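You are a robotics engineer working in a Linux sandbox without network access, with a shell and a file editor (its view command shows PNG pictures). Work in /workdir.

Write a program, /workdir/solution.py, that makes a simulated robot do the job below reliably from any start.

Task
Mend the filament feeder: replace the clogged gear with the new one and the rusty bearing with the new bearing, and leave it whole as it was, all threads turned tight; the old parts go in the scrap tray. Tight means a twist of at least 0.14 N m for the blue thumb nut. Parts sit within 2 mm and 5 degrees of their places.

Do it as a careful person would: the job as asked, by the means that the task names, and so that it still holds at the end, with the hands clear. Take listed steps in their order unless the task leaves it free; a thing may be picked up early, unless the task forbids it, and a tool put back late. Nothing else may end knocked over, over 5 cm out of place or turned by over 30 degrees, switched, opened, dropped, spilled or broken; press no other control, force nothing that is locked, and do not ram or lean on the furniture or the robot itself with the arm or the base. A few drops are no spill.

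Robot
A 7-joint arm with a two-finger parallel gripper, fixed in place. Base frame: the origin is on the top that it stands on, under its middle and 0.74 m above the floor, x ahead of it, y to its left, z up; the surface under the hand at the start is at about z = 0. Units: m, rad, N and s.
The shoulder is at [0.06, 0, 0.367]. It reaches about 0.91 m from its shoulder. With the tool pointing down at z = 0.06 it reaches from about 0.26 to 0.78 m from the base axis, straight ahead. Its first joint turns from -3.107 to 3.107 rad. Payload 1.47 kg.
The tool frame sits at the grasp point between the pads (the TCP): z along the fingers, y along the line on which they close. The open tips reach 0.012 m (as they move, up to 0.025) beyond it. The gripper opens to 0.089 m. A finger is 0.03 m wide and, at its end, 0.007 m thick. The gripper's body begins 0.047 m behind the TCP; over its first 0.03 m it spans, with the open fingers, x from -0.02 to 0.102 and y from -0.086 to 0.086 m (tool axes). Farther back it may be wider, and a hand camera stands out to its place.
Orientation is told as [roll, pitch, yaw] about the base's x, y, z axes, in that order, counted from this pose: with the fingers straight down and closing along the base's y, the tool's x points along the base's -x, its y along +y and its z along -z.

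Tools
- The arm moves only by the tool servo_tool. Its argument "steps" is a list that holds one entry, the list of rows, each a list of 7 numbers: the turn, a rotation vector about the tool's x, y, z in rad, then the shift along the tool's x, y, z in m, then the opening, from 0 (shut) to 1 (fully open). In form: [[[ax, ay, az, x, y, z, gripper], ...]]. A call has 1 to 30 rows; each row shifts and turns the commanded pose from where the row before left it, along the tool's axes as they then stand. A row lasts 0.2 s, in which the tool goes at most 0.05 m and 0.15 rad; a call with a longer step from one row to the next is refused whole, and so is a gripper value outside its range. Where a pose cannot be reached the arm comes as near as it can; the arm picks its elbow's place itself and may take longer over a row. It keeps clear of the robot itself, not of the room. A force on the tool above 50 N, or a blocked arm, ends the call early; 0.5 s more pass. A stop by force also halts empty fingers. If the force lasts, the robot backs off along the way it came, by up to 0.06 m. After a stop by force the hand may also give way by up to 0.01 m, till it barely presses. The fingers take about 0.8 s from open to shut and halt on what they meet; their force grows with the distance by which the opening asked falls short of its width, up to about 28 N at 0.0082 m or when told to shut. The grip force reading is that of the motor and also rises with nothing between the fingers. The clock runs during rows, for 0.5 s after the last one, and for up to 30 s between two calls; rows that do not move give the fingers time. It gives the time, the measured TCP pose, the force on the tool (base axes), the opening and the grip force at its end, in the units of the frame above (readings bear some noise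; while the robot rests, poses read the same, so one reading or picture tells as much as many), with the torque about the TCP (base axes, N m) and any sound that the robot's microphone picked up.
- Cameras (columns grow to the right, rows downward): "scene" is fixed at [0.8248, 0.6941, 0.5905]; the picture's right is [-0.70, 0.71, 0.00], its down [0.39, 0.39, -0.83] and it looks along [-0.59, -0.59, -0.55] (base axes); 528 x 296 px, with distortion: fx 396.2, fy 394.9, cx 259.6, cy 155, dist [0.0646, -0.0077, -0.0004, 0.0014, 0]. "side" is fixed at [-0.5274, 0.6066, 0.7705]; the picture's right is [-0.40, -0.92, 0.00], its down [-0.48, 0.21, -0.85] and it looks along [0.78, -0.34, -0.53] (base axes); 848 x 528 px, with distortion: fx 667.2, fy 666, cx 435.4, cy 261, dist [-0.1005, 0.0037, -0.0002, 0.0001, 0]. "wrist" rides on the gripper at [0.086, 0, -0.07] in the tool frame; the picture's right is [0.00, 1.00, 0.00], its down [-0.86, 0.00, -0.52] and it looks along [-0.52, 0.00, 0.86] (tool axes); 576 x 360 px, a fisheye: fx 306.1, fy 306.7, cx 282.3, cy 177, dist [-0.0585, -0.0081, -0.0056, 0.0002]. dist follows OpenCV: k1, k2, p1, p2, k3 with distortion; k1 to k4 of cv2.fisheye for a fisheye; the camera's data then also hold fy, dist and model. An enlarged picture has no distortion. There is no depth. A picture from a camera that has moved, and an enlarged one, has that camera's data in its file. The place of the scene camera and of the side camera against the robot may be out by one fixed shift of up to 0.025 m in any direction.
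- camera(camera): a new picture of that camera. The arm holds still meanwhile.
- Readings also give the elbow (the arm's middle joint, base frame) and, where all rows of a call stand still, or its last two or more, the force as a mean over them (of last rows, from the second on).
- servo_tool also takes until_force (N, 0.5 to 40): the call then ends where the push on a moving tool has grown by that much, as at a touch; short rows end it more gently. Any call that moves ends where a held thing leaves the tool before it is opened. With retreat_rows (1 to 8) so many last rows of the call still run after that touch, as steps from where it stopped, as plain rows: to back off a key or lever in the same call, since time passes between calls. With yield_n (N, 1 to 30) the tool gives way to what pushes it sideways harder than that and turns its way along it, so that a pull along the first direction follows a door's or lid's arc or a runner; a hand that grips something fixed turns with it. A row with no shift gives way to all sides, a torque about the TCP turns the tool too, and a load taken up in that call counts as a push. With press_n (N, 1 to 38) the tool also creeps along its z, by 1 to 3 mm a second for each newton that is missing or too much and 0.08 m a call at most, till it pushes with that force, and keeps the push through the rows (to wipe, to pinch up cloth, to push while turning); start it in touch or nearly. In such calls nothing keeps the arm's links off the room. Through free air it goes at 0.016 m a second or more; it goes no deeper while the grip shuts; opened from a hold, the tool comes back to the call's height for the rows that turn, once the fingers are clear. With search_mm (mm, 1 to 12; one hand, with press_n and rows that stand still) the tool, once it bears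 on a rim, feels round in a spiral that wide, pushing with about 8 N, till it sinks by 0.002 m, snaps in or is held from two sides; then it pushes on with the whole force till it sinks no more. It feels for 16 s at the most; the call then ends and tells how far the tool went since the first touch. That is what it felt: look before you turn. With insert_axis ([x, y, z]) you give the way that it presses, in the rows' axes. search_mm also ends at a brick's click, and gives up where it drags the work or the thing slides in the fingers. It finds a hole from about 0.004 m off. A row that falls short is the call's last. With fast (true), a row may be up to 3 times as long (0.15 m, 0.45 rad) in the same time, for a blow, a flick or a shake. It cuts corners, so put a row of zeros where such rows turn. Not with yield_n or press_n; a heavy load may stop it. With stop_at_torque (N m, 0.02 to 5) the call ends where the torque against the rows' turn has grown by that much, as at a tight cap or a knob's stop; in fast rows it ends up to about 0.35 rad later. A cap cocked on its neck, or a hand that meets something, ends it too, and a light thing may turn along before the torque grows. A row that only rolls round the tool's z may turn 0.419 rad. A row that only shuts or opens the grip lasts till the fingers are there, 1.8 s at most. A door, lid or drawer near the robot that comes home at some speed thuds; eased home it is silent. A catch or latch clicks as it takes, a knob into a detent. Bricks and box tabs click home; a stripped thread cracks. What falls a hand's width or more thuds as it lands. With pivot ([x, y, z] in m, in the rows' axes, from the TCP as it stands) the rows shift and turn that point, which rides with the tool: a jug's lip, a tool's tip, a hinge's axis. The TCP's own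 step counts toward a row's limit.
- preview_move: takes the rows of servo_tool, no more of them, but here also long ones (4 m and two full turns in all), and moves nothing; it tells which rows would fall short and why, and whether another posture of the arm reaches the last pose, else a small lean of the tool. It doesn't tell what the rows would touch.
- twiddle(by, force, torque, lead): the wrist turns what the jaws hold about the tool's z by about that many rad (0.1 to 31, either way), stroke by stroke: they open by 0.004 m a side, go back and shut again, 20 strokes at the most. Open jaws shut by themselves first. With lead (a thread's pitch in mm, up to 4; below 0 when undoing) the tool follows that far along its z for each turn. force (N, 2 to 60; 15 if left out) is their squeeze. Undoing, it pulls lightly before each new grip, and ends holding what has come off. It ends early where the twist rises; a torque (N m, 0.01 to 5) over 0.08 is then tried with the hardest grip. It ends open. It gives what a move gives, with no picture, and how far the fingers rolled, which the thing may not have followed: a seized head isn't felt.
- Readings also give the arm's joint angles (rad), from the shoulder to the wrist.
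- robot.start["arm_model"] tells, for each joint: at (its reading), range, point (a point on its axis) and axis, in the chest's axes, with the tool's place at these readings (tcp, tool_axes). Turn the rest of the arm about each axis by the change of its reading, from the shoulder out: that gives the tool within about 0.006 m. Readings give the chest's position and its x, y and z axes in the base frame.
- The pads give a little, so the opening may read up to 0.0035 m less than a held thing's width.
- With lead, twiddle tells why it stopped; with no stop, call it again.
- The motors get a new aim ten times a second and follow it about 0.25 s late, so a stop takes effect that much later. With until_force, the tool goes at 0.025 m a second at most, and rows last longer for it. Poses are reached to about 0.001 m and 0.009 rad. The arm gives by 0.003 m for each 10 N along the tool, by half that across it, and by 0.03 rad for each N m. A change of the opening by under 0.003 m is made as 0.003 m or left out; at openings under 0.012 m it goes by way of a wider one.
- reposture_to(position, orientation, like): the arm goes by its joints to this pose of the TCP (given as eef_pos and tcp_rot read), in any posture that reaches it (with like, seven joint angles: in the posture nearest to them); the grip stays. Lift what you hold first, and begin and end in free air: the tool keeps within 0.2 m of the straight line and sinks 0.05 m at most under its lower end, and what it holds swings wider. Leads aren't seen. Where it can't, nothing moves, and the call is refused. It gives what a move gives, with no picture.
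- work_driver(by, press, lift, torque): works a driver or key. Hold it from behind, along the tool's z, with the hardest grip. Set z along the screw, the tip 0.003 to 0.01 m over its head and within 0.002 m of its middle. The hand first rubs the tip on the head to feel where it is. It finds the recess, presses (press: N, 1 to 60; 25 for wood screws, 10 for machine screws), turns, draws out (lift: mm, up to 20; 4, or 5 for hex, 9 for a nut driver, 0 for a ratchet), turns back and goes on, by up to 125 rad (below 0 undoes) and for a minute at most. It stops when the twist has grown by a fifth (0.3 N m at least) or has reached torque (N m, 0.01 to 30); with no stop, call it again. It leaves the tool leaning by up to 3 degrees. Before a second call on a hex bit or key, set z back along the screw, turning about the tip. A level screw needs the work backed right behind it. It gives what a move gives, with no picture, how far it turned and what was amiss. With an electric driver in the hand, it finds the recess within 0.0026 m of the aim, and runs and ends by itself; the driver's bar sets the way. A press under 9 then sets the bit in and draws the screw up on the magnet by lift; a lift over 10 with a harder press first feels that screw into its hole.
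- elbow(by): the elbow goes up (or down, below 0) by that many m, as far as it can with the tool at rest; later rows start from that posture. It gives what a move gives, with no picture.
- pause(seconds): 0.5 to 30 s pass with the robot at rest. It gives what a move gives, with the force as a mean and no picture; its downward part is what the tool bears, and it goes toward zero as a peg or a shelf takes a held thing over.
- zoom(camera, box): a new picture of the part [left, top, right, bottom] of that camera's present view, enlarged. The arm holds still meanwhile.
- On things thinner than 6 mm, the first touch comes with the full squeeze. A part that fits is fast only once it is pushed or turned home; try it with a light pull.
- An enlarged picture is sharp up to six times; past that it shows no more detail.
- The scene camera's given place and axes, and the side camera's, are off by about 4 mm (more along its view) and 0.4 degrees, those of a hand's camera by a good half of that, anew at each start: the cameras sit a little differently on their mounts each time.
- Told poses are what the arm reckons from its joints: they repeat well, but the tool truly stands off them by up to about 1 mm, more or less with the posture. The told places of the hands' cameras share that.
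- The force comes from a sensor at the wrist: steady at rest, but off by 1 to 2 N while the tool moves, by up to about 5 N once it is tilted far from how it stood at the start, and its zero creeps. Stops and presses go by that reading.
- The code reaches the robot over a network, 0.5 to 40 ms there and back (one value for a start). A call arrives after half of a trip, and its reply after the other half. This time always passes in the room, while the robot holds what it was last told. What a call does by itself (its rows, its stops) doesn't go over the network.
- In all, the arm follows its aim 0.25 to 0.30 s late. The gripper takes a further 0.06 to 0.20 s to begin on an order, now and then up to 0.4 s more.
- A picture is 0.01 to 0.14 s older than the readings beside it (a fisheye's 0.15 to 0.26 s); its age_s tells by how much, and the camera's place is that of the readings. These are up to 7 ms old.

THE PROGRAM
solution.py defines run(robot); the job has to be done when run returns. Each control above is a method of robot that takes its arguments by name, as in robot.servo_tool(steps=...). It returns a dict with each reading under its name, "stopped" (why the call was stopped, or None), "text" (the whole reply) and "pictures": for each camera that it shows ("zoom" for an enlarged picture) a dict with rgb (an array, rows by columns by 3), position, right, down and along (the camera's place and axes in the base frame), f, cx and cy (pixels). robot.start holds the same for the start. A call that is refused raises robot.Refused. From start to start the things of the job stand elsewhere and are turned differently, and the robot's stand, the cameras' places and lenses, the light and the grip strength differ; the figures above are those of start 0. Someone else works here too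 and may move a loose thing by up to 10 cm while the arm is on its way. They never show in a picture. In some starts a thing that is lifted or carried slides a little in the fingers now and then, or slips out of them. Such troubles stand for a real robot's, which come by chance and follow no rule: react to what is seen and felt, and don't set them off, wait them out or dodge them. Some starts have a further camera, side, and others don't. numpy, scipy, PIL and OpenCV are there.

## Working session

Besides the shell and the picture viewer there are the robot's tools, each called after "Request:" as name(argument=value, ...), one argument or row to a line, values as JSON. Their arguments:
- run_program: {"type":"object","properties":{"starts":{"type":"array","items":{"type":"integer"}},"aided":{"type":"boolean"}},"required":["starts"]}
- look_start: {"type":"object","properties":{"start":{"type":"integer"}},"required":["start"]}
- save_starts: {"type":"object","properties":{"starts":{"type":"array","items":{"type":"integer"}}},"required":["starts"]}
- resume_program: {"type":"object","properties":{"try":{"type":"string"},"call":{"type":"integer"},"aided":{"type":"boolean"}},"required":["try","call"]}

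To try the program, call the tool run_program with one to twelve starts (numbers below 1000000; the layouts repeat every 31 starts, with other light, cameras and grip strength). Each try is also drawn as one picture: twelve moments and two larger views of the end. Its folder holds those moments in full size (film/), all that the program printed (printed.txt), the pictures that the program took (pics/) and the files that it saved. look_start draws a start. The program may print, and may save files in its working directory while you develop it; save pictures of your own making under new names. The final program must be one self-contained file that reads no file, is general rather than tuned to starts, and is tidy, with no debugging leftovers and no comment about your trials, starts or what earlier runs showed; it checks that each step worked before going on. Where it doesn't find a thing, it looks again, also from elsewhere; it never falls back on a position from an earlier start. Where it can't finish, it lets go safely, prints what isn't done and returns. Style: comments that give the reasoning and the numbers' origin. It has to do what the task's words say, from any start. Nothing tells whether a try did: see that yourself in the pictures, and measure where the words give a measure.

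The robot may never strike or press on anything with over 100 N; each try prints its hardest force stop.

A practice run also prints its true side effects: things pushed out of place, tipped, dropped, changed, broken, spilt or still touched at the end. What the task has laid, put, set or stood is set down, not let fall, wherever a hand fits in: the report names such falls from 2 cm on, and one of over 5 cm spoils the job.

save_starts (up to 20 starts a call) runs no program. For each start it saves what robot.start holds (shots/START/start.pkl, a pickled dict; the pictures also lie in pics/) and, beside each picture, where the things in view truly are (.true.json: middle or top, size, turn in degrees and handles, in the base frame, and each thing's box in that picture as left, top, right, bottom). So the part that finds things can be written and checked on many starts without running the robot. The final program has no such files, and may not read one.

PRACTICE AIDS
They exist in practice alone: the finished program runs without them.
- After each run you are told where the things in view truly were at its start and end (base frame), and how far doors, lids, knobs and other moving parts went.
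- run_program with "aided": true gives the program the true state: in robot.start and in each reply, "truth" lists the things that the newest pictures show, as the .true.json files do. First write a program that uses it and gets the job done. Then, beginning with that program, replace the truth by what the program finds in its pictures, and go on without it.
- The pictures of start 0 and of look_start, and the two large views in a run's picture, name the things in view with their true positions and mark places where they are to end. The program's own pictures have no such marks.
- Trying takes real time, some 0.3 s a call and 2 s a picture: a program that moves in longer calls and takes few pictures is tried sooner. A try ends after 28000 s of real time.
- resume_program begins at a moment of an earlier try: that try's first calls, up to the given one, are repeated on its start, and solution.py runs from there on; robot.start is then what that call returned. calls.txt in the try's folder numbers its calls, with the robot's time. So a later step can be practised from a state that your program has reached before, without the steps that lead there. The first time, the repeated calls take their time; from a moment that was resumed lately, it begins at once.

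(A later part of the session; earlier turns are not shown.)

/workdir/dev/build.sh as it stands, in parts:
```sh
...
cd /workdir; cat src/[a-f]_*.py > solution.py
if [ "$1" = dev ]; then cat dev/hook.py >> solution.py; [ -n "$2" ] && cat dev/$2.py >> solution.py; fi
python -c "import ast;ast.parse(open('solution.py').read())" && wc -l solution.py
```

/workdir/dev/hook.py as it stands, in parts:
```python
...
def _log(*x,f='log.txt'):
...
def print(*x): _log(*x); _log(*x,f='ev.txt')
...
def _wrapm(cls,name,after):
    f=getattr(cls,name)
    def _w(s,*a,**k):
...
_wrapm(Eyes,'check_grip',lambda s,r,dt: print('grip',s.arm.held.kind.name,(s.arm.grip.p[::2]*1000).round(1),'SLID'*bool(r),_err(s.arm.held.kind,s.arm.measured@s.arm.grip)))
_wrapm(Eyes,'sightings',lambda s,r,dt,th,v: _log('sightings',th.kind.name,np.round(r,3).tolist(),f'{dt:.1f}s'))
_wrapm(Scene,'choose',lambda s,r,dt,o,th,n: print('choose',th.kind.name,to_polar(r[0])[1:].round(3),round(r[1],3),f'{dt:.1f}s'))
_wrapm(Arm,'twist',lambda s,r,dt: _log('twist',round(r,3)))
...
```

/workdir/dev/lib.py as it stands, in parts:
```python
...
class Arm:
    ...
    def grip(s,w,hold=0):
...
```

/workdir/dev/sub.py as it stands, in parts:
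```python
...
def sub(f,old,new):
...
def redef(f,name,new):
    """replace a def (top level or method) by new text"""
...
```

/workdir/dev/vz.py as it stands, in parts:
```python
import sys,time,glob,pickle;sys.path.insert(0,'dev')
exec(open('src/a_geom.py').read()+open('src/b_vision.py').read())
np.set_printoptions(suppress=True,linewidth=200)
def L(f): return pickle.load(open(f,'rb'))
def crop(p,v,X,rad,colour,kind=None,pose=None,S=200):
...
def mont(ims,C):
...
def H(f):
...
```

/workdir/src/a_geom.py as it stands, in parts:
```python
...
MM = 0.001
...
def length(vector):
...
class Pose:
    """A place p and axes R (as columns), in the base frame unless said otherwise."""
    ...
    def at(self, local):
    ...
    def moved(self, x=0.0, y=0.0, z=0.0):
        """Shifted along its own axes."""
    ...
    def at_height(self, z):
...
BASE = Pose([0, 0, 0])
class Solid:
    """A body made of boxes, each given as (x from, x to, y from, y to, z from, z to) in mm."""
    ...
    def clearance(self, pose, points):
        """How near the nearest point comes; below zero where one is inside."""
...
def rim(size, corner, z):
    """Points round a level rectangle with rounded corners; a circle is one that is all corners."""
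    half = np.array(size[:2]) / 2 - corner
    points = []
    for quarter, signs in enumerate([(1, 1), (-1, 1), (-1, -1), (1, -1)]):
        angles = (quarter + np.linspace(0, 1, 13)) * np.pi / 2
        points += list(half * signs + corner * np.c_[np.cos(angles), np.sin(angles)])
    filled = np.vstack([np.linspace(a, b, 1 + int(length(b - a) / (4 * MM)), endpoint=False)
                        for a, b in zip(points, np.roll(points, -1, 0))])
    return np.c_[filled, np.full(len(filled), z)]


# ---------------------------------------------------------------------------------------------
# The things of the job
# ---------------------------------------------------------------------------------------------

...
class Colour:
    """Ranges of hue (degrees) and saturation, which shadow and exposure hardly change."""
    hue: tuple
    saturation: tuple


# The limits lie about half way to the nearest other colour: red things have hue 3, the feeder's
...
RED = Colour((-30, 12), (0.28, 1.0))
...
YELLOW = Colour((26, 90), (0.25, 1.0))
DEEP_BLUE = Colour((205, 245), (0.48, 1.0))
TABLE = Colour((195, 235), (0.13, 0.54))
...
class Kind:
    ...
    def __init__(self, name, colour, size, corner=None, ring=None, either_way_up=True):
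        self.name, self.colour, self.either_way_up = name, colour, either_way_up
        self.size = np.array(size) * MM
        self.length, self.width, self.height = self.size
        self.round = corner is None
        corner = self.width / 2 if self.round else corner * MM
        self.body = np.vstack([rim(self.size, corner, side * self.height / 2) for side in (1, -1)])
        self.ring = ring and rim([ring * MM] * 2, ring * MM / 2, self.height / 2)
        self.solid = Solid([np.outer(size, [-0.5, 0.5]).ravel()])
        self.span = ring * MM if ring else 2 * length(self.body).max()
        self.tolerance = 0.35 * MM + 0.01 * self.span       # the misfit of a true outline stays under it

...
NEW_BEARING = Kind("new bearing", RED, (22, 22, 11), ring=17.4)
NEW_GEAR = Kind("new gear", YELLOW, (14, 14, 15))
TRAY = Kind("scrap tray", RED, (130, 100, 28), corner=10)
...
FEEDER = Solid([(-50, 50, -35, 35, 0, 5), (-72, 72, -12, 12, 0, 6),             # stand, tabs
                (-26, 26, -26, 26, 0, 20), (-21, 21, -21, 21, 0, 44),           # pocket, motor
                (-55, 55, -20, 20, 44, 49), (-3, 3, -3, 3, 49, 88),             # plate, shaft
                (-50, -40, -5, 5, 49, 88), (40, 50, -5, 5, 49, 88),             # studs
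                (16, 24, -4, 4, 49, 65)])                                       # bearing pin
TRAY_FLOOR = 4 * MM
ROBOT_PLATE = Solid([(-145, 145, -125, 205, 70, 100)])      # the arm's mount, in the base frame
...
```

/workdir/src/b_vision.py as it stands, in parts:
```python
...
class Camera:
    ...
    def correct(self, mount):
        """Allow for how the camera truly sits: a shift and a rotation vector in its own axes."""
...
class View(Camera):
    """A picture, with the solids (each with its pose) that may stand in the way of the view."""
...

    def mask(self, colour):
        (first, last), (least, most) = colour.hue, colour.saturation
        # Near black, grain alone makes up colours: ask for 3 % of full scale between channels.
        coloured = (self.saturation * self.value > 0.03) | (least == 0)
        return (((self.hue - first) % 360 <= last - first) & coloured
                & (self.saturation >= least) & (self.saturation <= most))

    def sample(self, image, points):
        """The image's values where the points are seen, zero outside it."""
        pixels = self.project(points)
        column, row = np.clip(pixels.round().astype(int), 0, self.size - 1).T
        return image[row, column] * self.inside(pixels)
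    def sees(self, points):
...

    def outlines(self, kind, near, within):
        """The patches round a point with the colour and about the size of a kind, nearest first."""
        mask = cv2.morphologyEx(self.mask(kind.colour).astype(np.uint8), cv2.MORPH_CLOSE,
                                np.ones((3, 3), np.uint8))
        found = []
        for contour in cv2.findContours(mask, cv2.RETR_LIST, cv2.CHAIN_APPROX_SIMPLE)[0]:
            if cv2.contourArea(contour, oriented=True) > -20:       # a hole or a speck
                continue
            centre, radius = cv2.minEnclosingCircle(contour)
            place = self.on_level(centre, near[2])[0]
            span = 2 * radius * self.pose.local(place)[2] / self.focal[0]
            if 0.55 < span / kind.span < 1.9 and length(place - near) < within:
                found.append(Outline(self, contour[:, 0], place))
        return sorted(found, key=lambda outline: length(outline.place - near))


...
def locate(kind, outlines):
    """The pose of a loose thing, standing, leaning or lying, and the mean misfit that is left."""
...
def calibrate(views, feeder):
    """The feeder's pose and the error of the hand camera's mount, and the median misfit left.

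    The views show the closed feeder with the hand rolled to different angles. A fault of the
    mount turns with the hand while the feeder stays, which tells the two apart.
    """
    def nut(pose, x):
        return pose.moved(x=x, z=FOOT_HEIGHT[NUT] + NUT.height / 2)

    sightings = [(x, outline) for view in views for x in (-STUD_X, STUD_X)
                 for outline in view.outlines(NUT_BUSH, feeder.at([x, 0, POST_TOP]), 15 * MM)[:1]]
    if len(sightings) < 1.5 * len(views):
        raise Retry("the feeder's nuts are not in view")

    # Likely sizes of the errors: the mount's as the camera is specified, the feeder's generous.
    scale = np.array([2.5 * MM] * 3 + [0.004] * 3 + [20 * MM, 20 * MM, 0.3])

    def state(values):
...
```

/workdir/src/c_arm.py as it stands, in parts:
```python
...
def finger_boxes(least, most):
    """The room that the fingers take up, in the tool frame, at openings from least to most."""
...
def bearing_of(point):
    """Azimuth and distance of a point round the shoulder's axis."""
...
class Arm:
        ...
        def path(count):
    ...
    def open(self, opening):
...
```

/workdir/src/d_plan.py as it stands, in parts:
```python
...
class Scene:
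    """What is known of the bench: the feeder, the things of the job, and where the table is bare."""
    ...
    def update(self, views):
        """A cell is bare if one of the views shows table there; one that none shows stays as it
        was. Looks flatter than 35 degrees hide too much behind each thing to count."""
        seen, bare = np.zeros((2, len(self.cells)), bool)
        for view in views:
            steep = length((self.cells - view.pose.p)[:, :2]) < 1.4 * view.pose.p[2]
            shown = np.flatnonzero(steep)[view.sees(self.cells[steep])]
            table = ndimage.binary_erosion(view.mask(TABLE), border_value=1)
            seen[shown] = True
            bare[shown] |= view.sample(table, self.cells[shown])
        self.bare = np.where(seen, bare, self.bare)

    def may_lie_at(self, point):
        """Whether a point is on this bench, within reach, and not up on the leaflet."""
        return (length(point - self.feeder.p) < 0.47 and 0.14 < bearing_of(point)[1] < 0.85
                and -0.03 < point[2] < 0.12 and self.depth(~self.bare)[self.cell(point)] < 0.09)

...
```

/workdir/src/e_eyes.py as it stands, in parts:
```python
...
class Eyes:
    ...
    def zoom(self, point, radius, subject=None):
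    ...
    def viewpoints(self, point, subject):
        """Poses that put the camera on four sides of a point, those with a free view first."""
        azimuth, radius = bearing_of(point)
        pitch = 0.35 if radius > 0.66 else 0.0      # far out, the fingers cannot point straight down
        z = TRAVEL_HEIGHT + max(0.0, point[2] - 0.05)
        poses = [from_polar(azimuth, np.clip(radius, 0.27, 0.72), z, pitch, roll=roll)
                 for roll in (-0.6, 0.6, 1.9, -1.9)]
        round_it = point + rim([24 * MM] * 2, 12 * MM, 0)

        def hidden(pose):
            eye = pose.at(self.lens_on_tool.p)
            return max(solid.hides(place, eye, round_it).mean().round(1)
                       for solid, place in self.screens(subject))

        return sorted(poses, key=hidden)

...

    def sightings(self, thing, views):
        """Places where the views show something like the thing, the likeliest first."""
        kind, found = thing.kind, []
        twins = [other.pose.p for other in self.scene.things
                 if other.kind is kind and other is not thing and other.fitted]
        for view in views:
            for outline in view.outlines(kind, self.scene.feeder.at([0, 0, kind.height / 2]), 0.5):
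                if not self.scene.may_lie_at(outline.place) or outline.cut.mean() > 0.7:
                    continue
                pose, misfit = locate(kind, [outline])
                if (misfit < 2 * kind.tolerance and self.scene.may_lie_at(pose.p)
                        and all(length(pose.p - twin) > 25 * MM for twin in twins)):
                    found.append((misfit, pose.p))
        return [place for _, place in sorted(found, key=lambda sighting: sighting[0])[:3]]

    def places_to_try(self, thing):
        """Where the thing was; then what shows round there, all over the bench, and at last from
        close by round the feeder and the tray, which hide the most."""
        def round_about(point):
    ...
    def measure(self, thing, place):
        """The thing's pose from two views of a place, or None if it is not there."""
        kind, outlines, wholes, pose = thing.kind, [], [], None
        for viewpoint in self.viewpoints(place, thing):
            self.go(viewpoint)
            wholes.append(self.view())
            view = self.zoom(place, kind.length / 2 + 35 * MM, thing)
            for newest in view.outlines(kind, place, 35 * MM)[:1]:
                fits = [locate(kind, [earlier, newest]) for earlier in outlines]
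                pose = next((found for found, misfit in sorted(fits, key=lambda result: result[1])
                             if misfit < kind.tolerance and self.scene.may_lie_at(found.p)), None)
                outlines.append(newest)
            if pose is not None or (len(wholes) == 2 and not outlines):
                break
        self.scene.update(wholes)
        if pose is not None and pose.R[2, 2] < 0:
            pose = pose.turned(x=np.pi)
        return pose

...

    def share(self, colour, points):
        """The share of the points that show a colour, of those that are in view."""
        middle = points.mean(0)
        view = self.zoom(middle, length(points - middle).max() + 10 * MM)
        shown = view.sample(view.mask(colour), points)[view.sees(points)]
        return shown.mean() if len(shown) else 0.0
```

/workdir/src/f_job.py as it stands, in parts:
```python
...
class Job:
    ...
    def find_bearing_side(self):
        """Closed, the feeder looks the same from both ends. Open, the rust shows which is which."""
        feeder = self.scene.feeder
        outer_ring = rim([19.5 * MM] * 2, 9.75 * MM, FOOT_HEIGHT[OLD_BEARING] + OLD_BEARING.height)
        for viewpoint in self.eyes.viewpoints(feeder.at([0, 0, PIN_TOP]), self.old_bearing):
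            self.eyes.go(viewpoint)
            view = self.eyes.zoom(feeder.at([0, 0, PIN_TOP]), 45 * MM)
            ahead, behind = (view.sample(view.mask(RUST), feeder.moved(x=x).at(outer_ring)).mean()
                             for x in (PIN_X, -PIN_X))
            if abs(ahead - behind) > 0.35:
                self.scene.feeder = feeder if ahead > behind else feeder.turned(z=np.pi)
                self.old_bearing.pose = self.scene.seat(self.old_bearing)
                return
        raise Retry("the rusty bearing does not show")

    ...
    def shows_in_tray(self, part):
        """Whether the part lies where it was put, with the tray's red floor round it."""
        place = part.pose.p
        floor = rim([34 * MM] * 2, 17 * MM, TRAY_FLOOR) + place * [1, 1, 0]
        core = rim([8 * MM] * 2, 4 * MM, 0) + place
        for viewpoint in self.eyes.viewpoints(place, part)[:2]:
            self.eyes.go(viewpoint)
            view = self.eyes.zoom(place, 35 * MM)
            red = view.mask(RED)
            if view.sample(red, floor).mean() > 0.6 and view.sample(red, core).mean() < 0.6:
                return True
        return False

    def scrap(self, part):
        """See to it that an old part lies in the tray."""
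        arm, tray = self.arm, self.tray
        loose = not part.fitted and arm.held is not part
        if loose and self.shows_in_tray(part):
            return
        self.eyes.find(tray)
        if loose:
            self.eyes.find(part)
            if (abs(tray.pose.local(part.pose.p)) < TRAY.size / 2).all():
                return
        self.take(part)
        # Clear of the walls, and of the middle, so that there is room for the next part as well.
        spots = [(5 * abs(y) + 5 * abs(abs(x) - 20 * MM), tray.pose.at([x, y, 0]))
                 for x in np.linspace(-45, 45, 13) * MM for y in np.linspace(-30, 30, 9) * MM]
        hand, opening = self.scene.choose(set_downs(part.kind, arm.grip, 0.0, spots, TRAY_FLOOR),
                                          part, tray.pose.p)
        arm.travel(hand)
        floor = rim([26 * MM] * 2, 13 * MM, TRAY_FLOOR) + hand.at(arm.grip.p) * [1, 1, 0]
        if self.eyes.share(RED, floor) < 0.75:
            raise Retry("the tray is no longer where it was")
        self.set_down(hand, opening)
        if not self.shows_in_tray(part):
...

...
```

```bash
cd /workdir && python dev/tr.py | head -31 | cut -c1-150
```

```text
0 F[0.38,0.175] 180 r364 sh[320,175] G[-25,-88]r433 B[-75,-194]r540 T[115,47]r241@120 L[-13,286]@12 
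1 F[0.392,-0.145] 135 r362 sh[337,132] G[15,108]r323 B[-24,-78]r417 
2 F[0.27,-0.125] 0 r244 sh[-210,125] G[-54,-117]r287 B[110,-41]r360 
3 F[0.32,-0.175] 0 r313 sh[-260,175] G[-112,-10]r236 B[-42,-74]r330 T[230,30]r511@0 L[108,277]@-14 
4 F[0.43,0.175] 180 r409 sh[370,175] G[-103,-5]r506 B[-286,-16]r683 T[230,30]r201@0 
5 F[0.43,0.275] 180 r461 sh[370,275] G[-241,-194]r770 B[-108,-101]r608 L[43,320]@-5 
6 F[0.35,0.103] 45 r307 sh[-278,132] G[-286,-119]r251 B[2,-101]r364 T[141,-21]r445@83 L[116,250]@19 
7 F[0.18,-0.286] 135 r310 sh[287,-117] G[-173,24]r480 B[41,-102]r246 T[129,21]r209@82 L[28,264]@7 
8 F[0.27,-0.125] 0 r244 sh[-210,125] G[98,-58]r358 B[15,-133]r342 T[230,30]r450@0 L[100,285]@0 
9 F[0.38,0.275] 180 r421 sh[320,275] G[-33,-60]r486 B[-249,96]r596 T[230,30]r261@0 
10 F[0.43,0.275] 180 r461 sh[370,275] G[-118,-116]r625 B[-40,-127]r574 T[230,30]r282@0 L[47,271]@13 
11 F[0.35,0.103] 45 r307 sh[-278,132] G[34,103]r313 B[75,-16]r382tilt19 T[229,30]r517@0 L[130,307]@-10 
12 F[0.392,-0.216] 135 r396 sh[387,82] G[170,-54]r256 B[76,-4]r323tilt25 T[230,29]r166@0 L[-14,247]@-7 
13 F[0.43,0.275] -180 r461 sh[370,275] G[-96,-44]r564 B[-22,-158]r584 T[230,30]r282@0 L[-53,271]@15 
14 F[0.225,-0.43] 90 r460 sh[430,165] G[-154,25]r600 B[79,-160]r478 T[230,30]r241@0 L[-57,263]@17 
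15 F[0.225,-0.43] 90 r460 sh[430,165] G[0,-72]r490 B[30,-132]r498 T[230,30]r241@0 L[-72,225]@-3 
16 F[0.175,0.32] 90 r340 sh[-320,115] G[-148,-143]r310 B[-211,-123]r261 T[230,30]r556@0 
17 F[0.286,0.18] -135 r288 sh[287,-33] G[-63,-76]r352 B[-82,79]r385 T[13,91]r300@-2 L[-6,282]@8 
18 F[0.392,-0.216] 135 r396 sh[387,82] G[82,-45]r330 B[-34,-93]r456 T[230,29]r166@0 L[16,253]@4 
19 F[0.32,-0.175] 0 r313 sh[-260,175] G[-256,-92]r267 B[-73,-118]r347 
20 F[0.225,-0.43] 90 r460 sh[430,165] G[-34,-187]r582 B[-269,-177]r778 T[230,30]r241@0 L[-38,266]@6 
21 F[0.392,-0.216] 135 r396 sh[387,82] G[-69,81]r456 B[-134,21]r524 T[230,29]r166@0 L[-1,223]@-4 
22 F[0.18,-0.286] 135 r310 sh[287,-117] G[-173,-105]r459 B[-287,-185]r578 
23 F[0.38,0.175] 180 r364 sh[320,175] G[-296,72]r624 B[191,-58]r266 T[97,-85]r342@83 L[-37,254]@17 
24 F[0.225,-0.43] 90 r460 sh[430,165] G[-3,94]r438 B[68,7]r394tilt14 T[230,30]r241@0 L[-75,280]@-1 
25 F[0.18,-0.286] 135 r310 sh[287,-117] G[16,98]r346 B[-110,-44]r404 T[131,19]r207@-52 L[48,290]@4 
26 F[0.225,-0.43] 90 r460 sh[430,165] G[68,-117]r458 B[64,90]r373 T[230,30]r241@0 L[-46,278]@-10 
27 F[0.216,0.393] -135 r422 sh[388,168] G[8,-185]r518 B[-92,-151]r576 T[139,21]r289@-42 L[28,244]@2 
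28 F[0.225,-0.43] 90 r460 sh[430,165] G[72,39]r379 B[-291,-1]r739 T[230,30]r241@0 
29 F[0.43,0.225] 180 r433 sh[370,225] G[-115,0]r534 B[-223,34]r623 L[-92,195]@-4 
30 F[0.43,0.175] 180 r409 sh[370,175] G[49,-70]r403 B[-16,39]r409tilt27 T[90,87]r293@-57 L[58,319]@6 
```

```bash
cd /workdir && ls runs | tr '\n' ' '; cat dev/t4.py dev/t5.py; python - <<'EOF'
exec(open('dev/vz.py').read())
p=H('runs/021_start0/p0037.pkl'); print(p['rgb'][325,205:225:2])
EOF
ls runs/018_start26 | tr '\n' ' ' | cut -c1-1200
```

```text
003_start0 004_start0 005_start0 006_start0 007_start0 008_start0 009_start0 010_start0 011_start0 012_start0 013_start0 014_start0 015_start0 016_start0 016_start11 016_start12 016_start24 016_start30 016_start5 017_start33 017_start34 017_start36 017_start37 017_start38 017_start40 017_start48 017_start51 017_start52 017_start53 017_start59 017_start61 018_start1 018_start10 018_start13 018_start14 018_start15 018_start19 018_start2 018_start22 018_start26 018_start29 018_start3 018_start8 019_start26 020_start3 021_start0 021_start11 exec(open('dev/vz.py').read())
cal=L('dev/cal.pkl');ims=[]
for d in('runs/017_start61','runs/017_start59','runs/016_start12'):
    F=Pose(*cal[d][:2])
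    for i in(1,2,3):
        p=L(f'{d}/f{i}.pkl');v=View(p);v.correct(cal[d][2])
        ims+=[crop(p,v,F.at([0,0,.085]),.02,RED)]+[crop(p,v,F.at([x,0,.089]),.008,YELLOW) for x in((.045,-.045) if i>1 else (.045,))]
mont(ims,8)
exec(open('dev/vz.py').read())
ims=[]
NB=Colour((205,245),(.5,1));KR=Colour((-30,14),(.25,1));WARM=Colour((-60,120),(0,1))
def show(s,pat,n,col,rad,i=0):
    f=sorted(glob.glob(f'runs/018_start{s}/*_{pat}.pkl'))[i];p=L(f);v=View(p)
    X=min([t['centre'] for t in p['truth'] if t['name']==n],key=lambda c:length(np.array(c[:2])-p['tcp'][0][:2]))
    ims.append(crop(p,v,X,rad,col,S=160))
for s in(2,13,14,22):
    show(s,'z_nut','blue thumb nut',NB,.02);show(s,'h_nut_a','blue thumb nut',NB,.02,-1);show(s,'h_nut_c','blue thumb nut',NB,.02,-1)
    show(s,'z_knob','red hand knob',KR,.024);show(s,'h_knob_c','red hand knob',KR,.022,-1)
    show(s,'z_gear','new gear',YELLOW,.016);show(s,'h_gear_c','new gear',YELLOW,.016,-1)
    show(s,'h_bearing_c','new bearing',RED,.016,-1);show(s,'h_cover_c','feeder cover',YELLOW,.06,-1);show(s,'z_cover','feeder cover',YELLOW,.065)
for s in(2,13,14,22,3):
    show(s,'tray','rusty bearing',RUST,.03,-1);show(s,'tray','clogged gear',BLACK,.03,-1)
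mont(ims,10)
[[213 216 221]
 [211 215 220]
 [211 215 219]
 [211 216 220]
 [210 214 218]
 [213 217 221]
 [210 213 219]
 [211 214 218]
 [214 209 202]
 [147 121  70]]
001_ov.pkl 001_ov.png 002_h_knob_a.pkl 002_h_knob_a.png 003_h_knob_b.pkl 003_h_knob_b.png 004_h_knob_c.pkl 004_h_knob_c.png 005_h_knob_d.pkl 005_h_knob_d.png 006_h_nut_a.pkl 006_h_nut_a.png 007_h_nut_b.pkl 007_h_nut_b.png 008_h_nut_c.pkl 008_h_nut_c.png 009_h_nut_d.pkl 009_h_nut_d.png 010_h_nut_a.pkl 010_h_nut_a.png 011_h_nut_b.pkl 011_h_nut_b.png 012_h_nut_c.pkl 012_h_nut_c.png 013_h_nut_d.pkl 013_h_nut_d.png 014_h_cover_a.pkl 014_h_cover_a.png 015_h_cover_b.pkl 015_h_cover_b.png 016_h_cover_c.pkl 016_h_cover_c.png 017_h_cover_d.pkl 017_h_cover_d.png 018_open.pkl 018_open.png 019_h_bearing_a.pkl 019_h_bearing_a.png 020_h_bearing_b.pkl 020_h_bearing_b.png 021_lost.pkl 021_lost.png 022_l_bearing.pkl 022_l_bearing.png 023_z_bearing.pkl 023_z_bearing.png 024_p_bearing.pkl 024_p_bearing.png 025_l_bearing.pkl 025_l_bearing.png 026_z_bearing.pkl 026_z_bearing.png 027_p_bearing.pkl 027_p_bearing.png 028_l_bearing.pkl 028_l_bearing.png 029_z_bearing.pkl 029_z_bearing.png 030_p_bearing.pkl 030_p_bearing.png calls.txt ev.txt film film.png pics printed.txt solution.py 
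```

```bash
cd /workdir && python - <<'EOF'
import sys;sys.path.insert(0,'dev')
from sub import *
sub('a_geom.py','''    saturation: tuple
''','''    saturation: tuple
    polished: bool = False      # such metal may also mirror the lamp, or in a strip the table
''')
sub('a_geom.py','''DEEP_BLUE =''','''BRASS = Colour((26, 90), (0.25, 1.0), polished=True)
DEEP_BLUE =''')
sub('a_geom.py','"new gear", YELLOW','"new gear", BRASS')
redef('b_vision.py','mask','''
    def mask(self, colour):
        (first, last), (least, most) = colour.hue, colour.saturation
        # Near black, grain alone makes up colours: ask for 3 % of full scale between channels.
        coloured = (self.saturation * self.value > 0.03) | (least == 0)
        mask = (((self.hue - first) % 360 <= last - first) & coloured
                & (self.saturation >= least) & (self.saturation <= most))
        if colour.polished:
            mask |= (self.value > np.median(self.value)) & (self.saturation < least) & ~self.mask(TABLE)
        return mask
''')
sub('b_vision.py','''        mask = cv2.morphologyEx(self.mask(kind.colour).astype(np.uint8), cv2.MORPH_CLOSE,
                                np.ones((3, 3), np.uint8))
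''','''        gap = kind.colour.polished * 4 * MM * self.focal[0] / length(near - self.pose.p)
        bridge = cv2.getStructuringElement(cv2.MORPH_ELLIPSE, (max(3, int(gap) | 1),) * 2)
        mask = cv2.morphologyEx(self.mask(kind.colour).astype(np.uint8), cv2.MORPH_CLOSE, bridge)
''')
EOF
cat > dev/t6.py <<'EOF'
exec(open('dev/vz.py').read())
cal=L('dev/cal.pkl');ims=[]
for d in sorted(cal):
    F=Pose(*cal[d][:2]);o=d[5:]
    for k,kind in(('g',NEW_GEAR),('b',NEW_BEARING)):
        O=[];PV=[]
        for i in(0,1):
            try:p=L(f'{d}/{k}{i}.pkl')
            except: continue
            v=View(p,[(FEEDER,F)]);v.correct(cal[d][2])
            t=[t for t in p['truth'] if t['name']==kind.name]
            if not t: continue
            X=np.array(t[0]['centre']);O+=v.outlines(kind,X,.035)[:1];PV.append((p,v));T=t[0]
        P=None
        if O:
            P,m=locate(kind,O);o+=f" | {k}{len(O)} m {m*1000:.2f} tilt {np.degrees(P.tilt):.0f}/{T['tilt']} {((P.p-X)*1000).round(1)}"
        else:o+=f' | {k} none'
        ims+=[crop(p,v,X,.02,kind.colour,kind,P,S=120) for p,v in PV]
    print(o)
mont(ims,12)
EOF
python dev/t6.py
```

```text
016_start0 | g2 m 0.20 tilt 0/0 [-0.8  0.5 -0.5] | b2 m 0.14 tilt 0/0 [ 0.1  0.1 -0.5]
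016_start11 | g2 m 0.19 tilt 0/0 [ 0.9 -0.8 -0.5] | b2 m 0.04 tilt 20/19 [ 0.2 -0.6 -0.3]
016_start12 | g2 m 0.18 tilt 0/0 [ 0.8 -0.1 -0.5] | b1 m 0.02 tilt 24/25 [ 0.7 -0.7  3.8]
016_start24 | g2 m 0.22 tilt 0/0 [ 0.  -0.  -0.5] | b1 m 0.56 tilt 64/14 [-2.6  6.9  4. ]
016_start30 | g2 m 0.23 tilt 0/0 [-0.4  0.7 -0.5] | b2 m 0.07 tilt 27/27 [ 0.2  0.4 -0.2]
016_start5 | g2 m 0.24 tilt 0/0 [-0.8  0.9 -0.5] | b2 m 0.12 tilt 0/0 [-1.  -0.1 -0.5]
017_start33 | g2 m 0.21 tilt 0/0 [ 0.4 -0.8 -0.5] | b2 m 0.27 tilt 0/0 [ 0.3 -0.9 -0.5]
017_start34 | g2 m 0.09 tilt 5/0 [-0.5  0.3  2.8] | b2 m 0.16 tilt 0/0 [-0.4  1.  -0.5]
017_start36 | g2 m 0.27 tilt 0/0 [-0.  -0.2 -0.5] | b2 m 0.15 tilt 0/0 [-0.3 -0.4 -0.5]
017_start37 | g2 m 0.13 tilt 0/0 [-0.5  0.3 -0.5] | b2 m 0.25 tilt 0/0 [-1.1  1.2 -0.5]
017_start38 | g2 m 0.32 tilt 0/0 [-0.1 -0.3 -0.5] | b2 m 0.19 tilt 0/0 [-0.1 -1.  -0.5]
017_start40 | g2 m 0.19 tilt 0/0 [-0.4 -0.4 -0.5] | b2 m 0.21 tilt 0/0 [-0.8 -0.4 -0.5]
017_start48 | g2 m 0.17 tilt 0/0 [-0.9 -0.1 -0.5] | b2 m 0.13 tilt 0/0 [-1.5  0.1 -0.5]
017_start51 | g2 m 0.20 tilt 0/0 [-0.4 -0.  -0.5] | b2 m 0.16 tilt 0/0 [-0.   0.2 -0.5]
017_start52 | g2 m 0.20 tilt 0/0 [-0.7  0.9 -0.5] | b2 m 0.12 tilt 0/0 [-0.5  0.8 -0.5]
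017_start53 | g2 m 0.22 tilt 0/0 [ 0.  -0.2 -0.5] | b2 m 0.12 tilt 0/0 [-0.6 -0.6 -0.5]
017_start59 | g2 m 0.19 tilt 0/0 [-0.6  0.1 -0.5] | b2 m 0.15 tilt 0/0 [-0.3 -0.3 -0.5]
017_start61 | g2 m 0.19 tilt 0/0 [ 0.1  0.4 -0.5] | b2 m 0.08 tilt 26/27 [ 0.3 -0.7  0.2]
```

View /workdir/v/a.png

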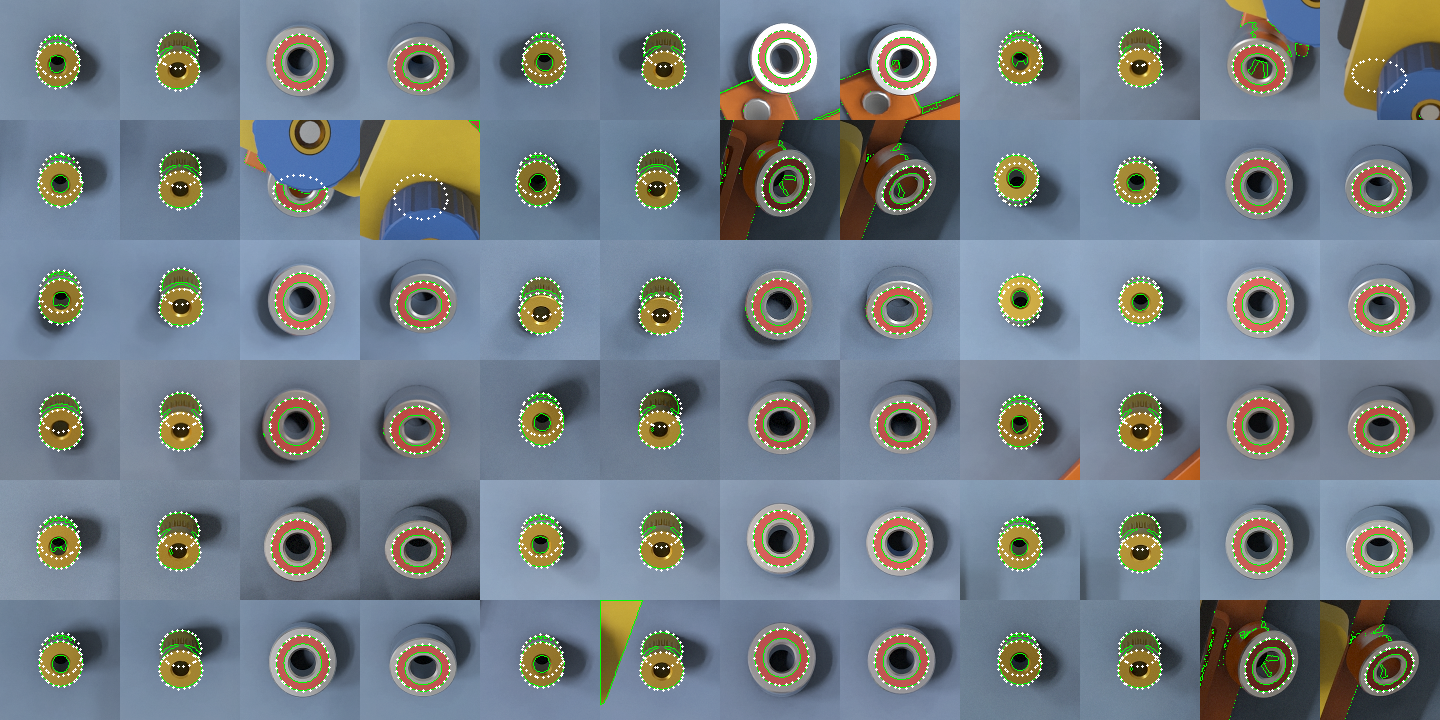

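```bash
cd /workdir && cat > dev/t7.py <<'EOF'
exec(open('dev/vz.py').read()+open('src/c_arm.py').read()+open('src/d_plan.py').read())
cal=L('dev/cal.pkl');ims=[]
for d in sorted(cal):
    F=Pose(*cal[d][:2]);sc=Scene(F,[])
    o=d[5:]
    for i in range(3):
        p=L(f'{d}/o{i}.pkl');v=View(p,[(FEEDER,F),(ROBOT_PLATE,BASE),(Solid(np.array(finger_boxes(.089,.089))+[-2,2]*3),Pose(*p['tcp']))]);v.correct(cal[d][2])
        if v.fisheye is None or v.pose.p[2]<.3: continue
        sc.update([v])
        m=v.mask(Colour((180,260),(.03,.6)));o+=f" h{np.percentile(v.hue[m],[5,50,95]).round()} s{np.percentile(v.saturation[m],[5,50,95]).round(2)}"
    v=View(L(f'{d}/g0.pkl'));m=v.mask(Colour((180,260),(.03,.6)));o+=f" | h{np.percentile(v.hue[m],[2,50,98]).round()} s{np.percentile(v.saturation[m],[2,50,98]).round(2)}"
    print(o.replace('. ',' '))
    ims.append(cv2.resize(p['rgb'][...,::-1],(280,200)));ims[-1]=np.hstack([ims[-1],np.repeat(sc.bare.reshape(200,200,1)[::-1,::-1],3,2).astype(np.uint8)*255])
mont(ims,3)
EOF
python dev/t7.py
```

```text
016_start0 h[212 213 215.] s[0.27 0.32 0.34] h[212 213 215.] s[0.2  0.32 0.35] h[212 213 217.] s[0.21 0.32 0.35] | h[212 213 217.] s[0.3  0.32 0.33]
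016_start11 h[212 214 216.] s[0.1  0.34 0.37] h[213 214 216.] s[0.15 0.34 0.38] h[212 214 216.] s[0.09 0.34 0.37] | h[212 214 215.] s[0.32 0.35 0.37]
016_start12 h[212 213 215.] s[0.23 0.27 0.31] h[212 213 214.] s[0.25 0.28 0.3 ] h[212 213 215.] s[0.23 0.28 0.31] | h[211 214 217.] s[0.26 0.28 0.3 ]
016_start24 h[213 214 217.] s[0.16 0.36 0.39] h[213 214 216.] s[0.14 0.36 0.38] h[213 214 219.] s[0.12 0.35 0.39] | h[212 215 216.] s[0.34 0.36 0.38]
016_start30 h[210 212 213.] s[0.18 0.37 0.4 ] h[208 212 213.] s[0.14 0.37 0.4 ] h[209 212 214.] s[0.16 0.37 0.4 ] | h[210 212 215.] s[0.35 0.37 0.39]
016_start5 h[213 214 216.] s[0.19 0.35 0.37] h[213 214 215.] s[0.12 0.35 0.37] h[212 214 216.] s[0.21 0.35 0.38] | h[212 213 214.] s[0.33 0.35 0.37]Traceback (most recent call last):
  File "/workdir/dev/t7.py", line 7, in <module>
    p=L(f'{d}/o{i}.pkl');v=View(p,[(FEEDER,F),(ROBOT_PLATE,BASE),(Solid(np.array(finger_boxes(.089,.089))+[-2,2]*3),Pose(*p['tcp']))]);v.correct(cal[d][2])
  File "<string>", line 4, in L
FileNotFoundError: [Errno 2] No such file or directory: 'runs/017_start33/o2.pkl'
```

View /workdir/v/a.png

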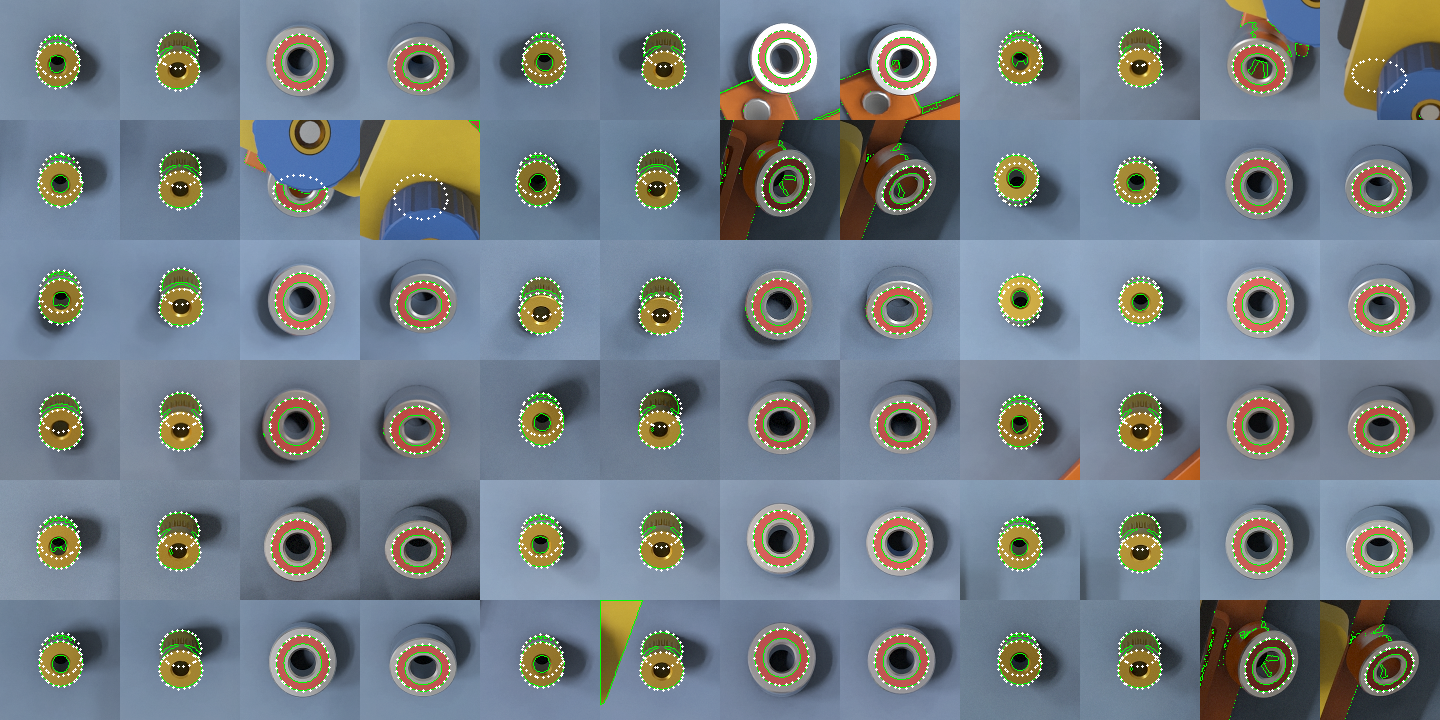

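```bash
cd /workdir && sed -i 's/for i in range(3):/for i in range(2):/' dev/t7.py && python dev/t7.py | tail -12 && echo OK
```

```text
017_start33 h[214 215 220.] s[0.12 0.35 0.38] h[214 215 221.] s[0.1  0.35 0.37] | h[213 214 216.] s[0.33 0.35 0.37]
017_start34 h[212 214 218.] s[0.18 0.33 0.36] h[212 214 219.] s[0.08 0.33 0.36] | h[212 214 216.] s[0.32 0.34 0.36]
017_start36 h[213 214 219.] s[0.09 0.32 0.34] h[213 214 221.] s[0.09 0.32 0.34] | h[212 213 214.] s[0.3  0.32 0.34]
017_start37 h[214 216 219.] s[0.23 0.26 0.29] h[214 216 221.] s[0.22 0.25 0.41] | h[213 216 218.] s[0.23 0.26 0.28]
017_start38 h[213 215 217.] s[0.26 0.3  0.33] h[213 215 218.] s[0.25 0.3  0.33] | h[212 215 217.] s[0.29 0.31 0.33]
017_start40 h[215 216 218.] s[0.23 0.25 0.28] h[215 216 219.] s[0.21 0.25 0.29] | h[215 216 223.] s[0.22 0.25 0.27]
017_start48 h[211 213 216.] s[0.24 0.26 0.29] h[211 213 217.] s[0.23 0.26 0.29] | h[211 213 217.] s[0.24 0.26 0.29]
017_start51 h[214 215 216.] s[0.27 0.29 0.32] h[214 215 218.] s[0.25 0.29 0.32] | h[213 214 216.] s[0.27 0.29 0.31]
017_start52 h[209 211 213.] s[0.08 0.31 0.34] h[209 211 214.] s[0.06 0.31 0.35] | h[209 212 213.] s[0.27 0.32 0.34]
017_start53 h[213 214 220.] s[0.09 0.33 0.35] h[213 214 219.] s[0.11 0.33 0.35] | h[211 214 215.] s[0.31 0.33 0.36]
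017_start59 h[216 217 224.] s[0.18 0.34 0.36] h[216 218 235.] s[0.09 0.34 0.37] | h[216 218 222.] s[0.31 0.34 0.59]
017_start61 h[210 211 213.] s[0.29 0.32 0.34] h[210 211 214.] s[0.22 0.31 0.34] | h[209 212 216.] s[0.29 0.32 0.34]
OK
```

View /workdir/v/a.png

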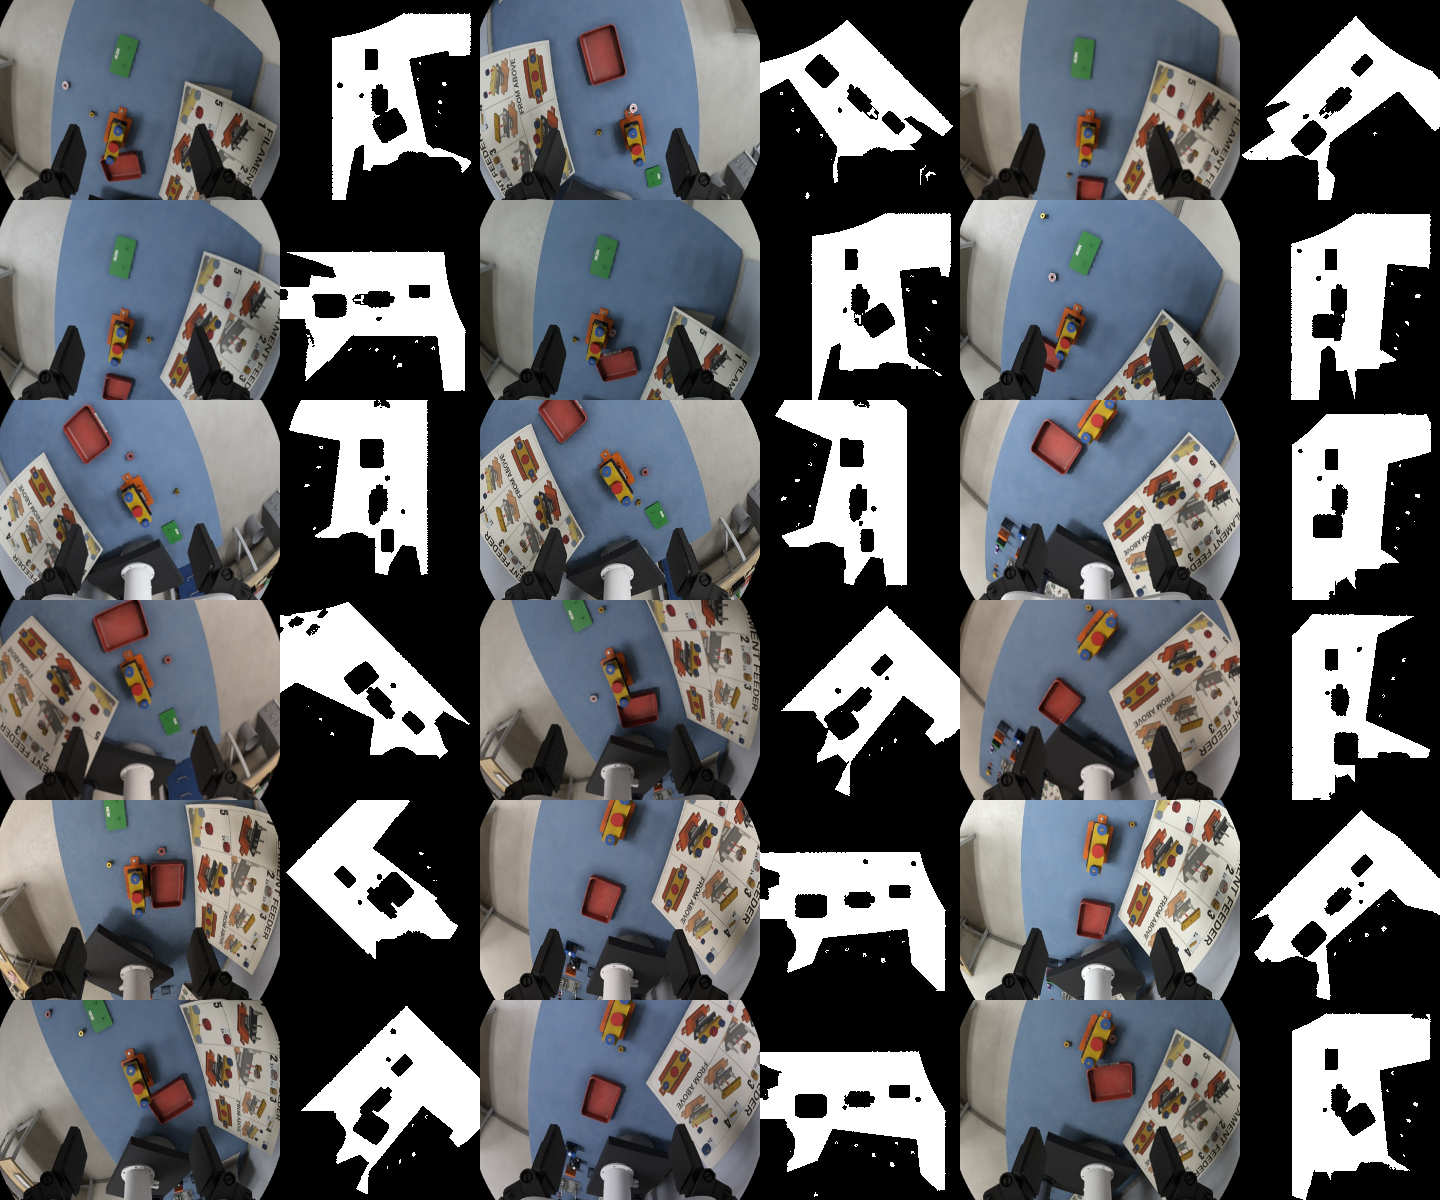

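```bash
cd /workdir && python - <<'EOF'
import sys;sys.path.insert(0,'dev')
from sub import *
sub('a_geom.py','''BLACK =''','''BENCH = Colour((90, 235), (0.13, 1.0))      # the table, or the green block for spares
BLACK =''')
sub('d_plan.py','''        self.bare = np.where(seen, bare, self.bare)
''','''        # Blue specks, as in the leaflet's print, are not table: ask for 25 square cm in one piece.
        pieces = ndimage.label(np.where(seen, bare, self.bare).reshape(self.CELLS, -1))[0].ravel()
        self.bare = (pieces > 0) & (np.bincount(pieces)[pieces] * self.CELL ** 2 > 0.0025)
''')
redef('d_plan.py','may_lie_at','''
    def may_lie_at(self, point, kind, view):
        """Whether something that a view shows there is within reach and on the bench, the feeder
        or the tray. The leaflet pictures every part, and the hand must not go there for them."""
        distance = length((point - self.feeder.p)[:2])
        if distance > 0.47 or not 0.14 < bearing_of(point)[1] < 0.85 or not -0.03 < point[2] < 0.12:
            return False
        trays = [thing.pose for thing in self.things if thing.kind is TRAY and thing.pose]
        round_it = point + circle(kind.length / 2 + 15 * MM)
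        return (distance < 0.08 + kind.length / 2
                or any(TRAY.solid.clearance(tray, point[None]) < 10 * MM for tray in trays)
                or view.share(BENCH, round_it) > 0.5)
''')
sub('a_geom.py','''    return np.c_[filled, np.full(len(filled), z)]
''','''    return np.c_[filled, np.full(len(filled), z)]


def circle(radius, z=0.0):
    return rim([2 * radius] * 2, radius, z)
''')
sub('a_geom.py','''    """Points round a level rectangle with rounded corners; a circle is one that is all corners."""''','''    """Points round a level rectangle with rounded corners."""''')
sub('a_geom.py','rim([ring * MM] * 2, ring * MM / 2, self.height / 2)','circle(ring * MM / 2, self.height / 2)')
sub('b_vision.py','''    def outlines(self''','''    def share(self, colour, points):
        """The share of the points that show a colour, of those that are in view."""
        shown = self.sample(self.mask(colour), points)[self.sees(points)]
        return shown.mean() if len(shown) else 0.0

    def outlines(self''')
redef('e_eyes.py','share','')
sub('e_eyes.py','rim([24 * MM] * 2, 12 * MM, 0)','circle(12 * MM)')
redef('e_eyes.py','sightings','''
    def sightings(self, thing, views):
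        """Places where the views show something like the thing, the likeliest first."""
        kind, found = thing.kind, []
        for view in views:
            for outline in view.outlines(kind, self.scene.feeder.at([0, 0, kind.height / 2]), 0.5):
                if outline.cut.mean() > 0.7:
                    continue
                pose, misfit = locate(kind, [outline])
                if misfit < 2 * kind.tolerance and self.scene.may_lie_at(pose.p, kind, view):
                    found.append((misfit, pose.p))
        known = [other.pose.p for other in self.scene.things
                 if other.kind is kind and other is not thing and other.fitted]
        for _, place in sorted(found, key=lambda sighting: sighting[0]):
            if all(length((place - other)[:2]) > 25 * MM for other in known):
                known.append(place)
                yield place
''')
sub('e_eyes.py','self.scene.may_lie_at(found.p)','self.scene.may_lie_at(found.p, kind, view)')
sub('f_job.py','rim([19.5 * MM] * 2, 9.75 * MM, ','circle(9.75 * MM, ')
sub('f_job.py','rim([34 * MM] * 2, 17 * MM, TRAY_FLOOR)','circle(17 * MM, TRAY_FLOOR)')
sub('f_job.py','rim([8 * MM] * 2, 4 * MM, 0)','circle(4 * MM)')
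sub('f_job.py','''            red = view.mask(RED)
            if view.sample(red, floor).mean() > 0.6 and view.sample(red, core).mean() < 0.6:''','''            if view.share(RED, floor) > 0.6 > view.share(RED, core):''')
sub('f_job.py','''        floor = rim([26 * MM] * 2, 13 * MM, TRAY_FLOOR) + hand.at(arm.grip.p) * [1, 1, 0]
        if self.eyes.share(RED, floor) < 0.75:''','''        spot = hand.moved(*arm.grip.p).at_height(TRAY_FLOOR).p
        if self.eyes.zoom(spot, 25 * MM).share(RED, spot + circle(13 * MM)) < 0.75:''')
sub('dev/hook.py'.replace('dev/','/workdir/dev/'),"""_wrapm(Eyes,'sightings',lambda s,r,dt,th,v: _log('sightings',th.kind.name,np.round(r,3).tolist(),f'{dt:.1f}s'))
""","")
EOF
tail -5 src/e_eyes.py | cat -A | tail -4 | cut -c1-60; dev/build.sh dev
```

```text
                arm.grip = arm.measured.inverse() @ pose$
                break$
        return length(arm.grip.p - before.p) > 3 * MM or len
$
1526 solution.py
```

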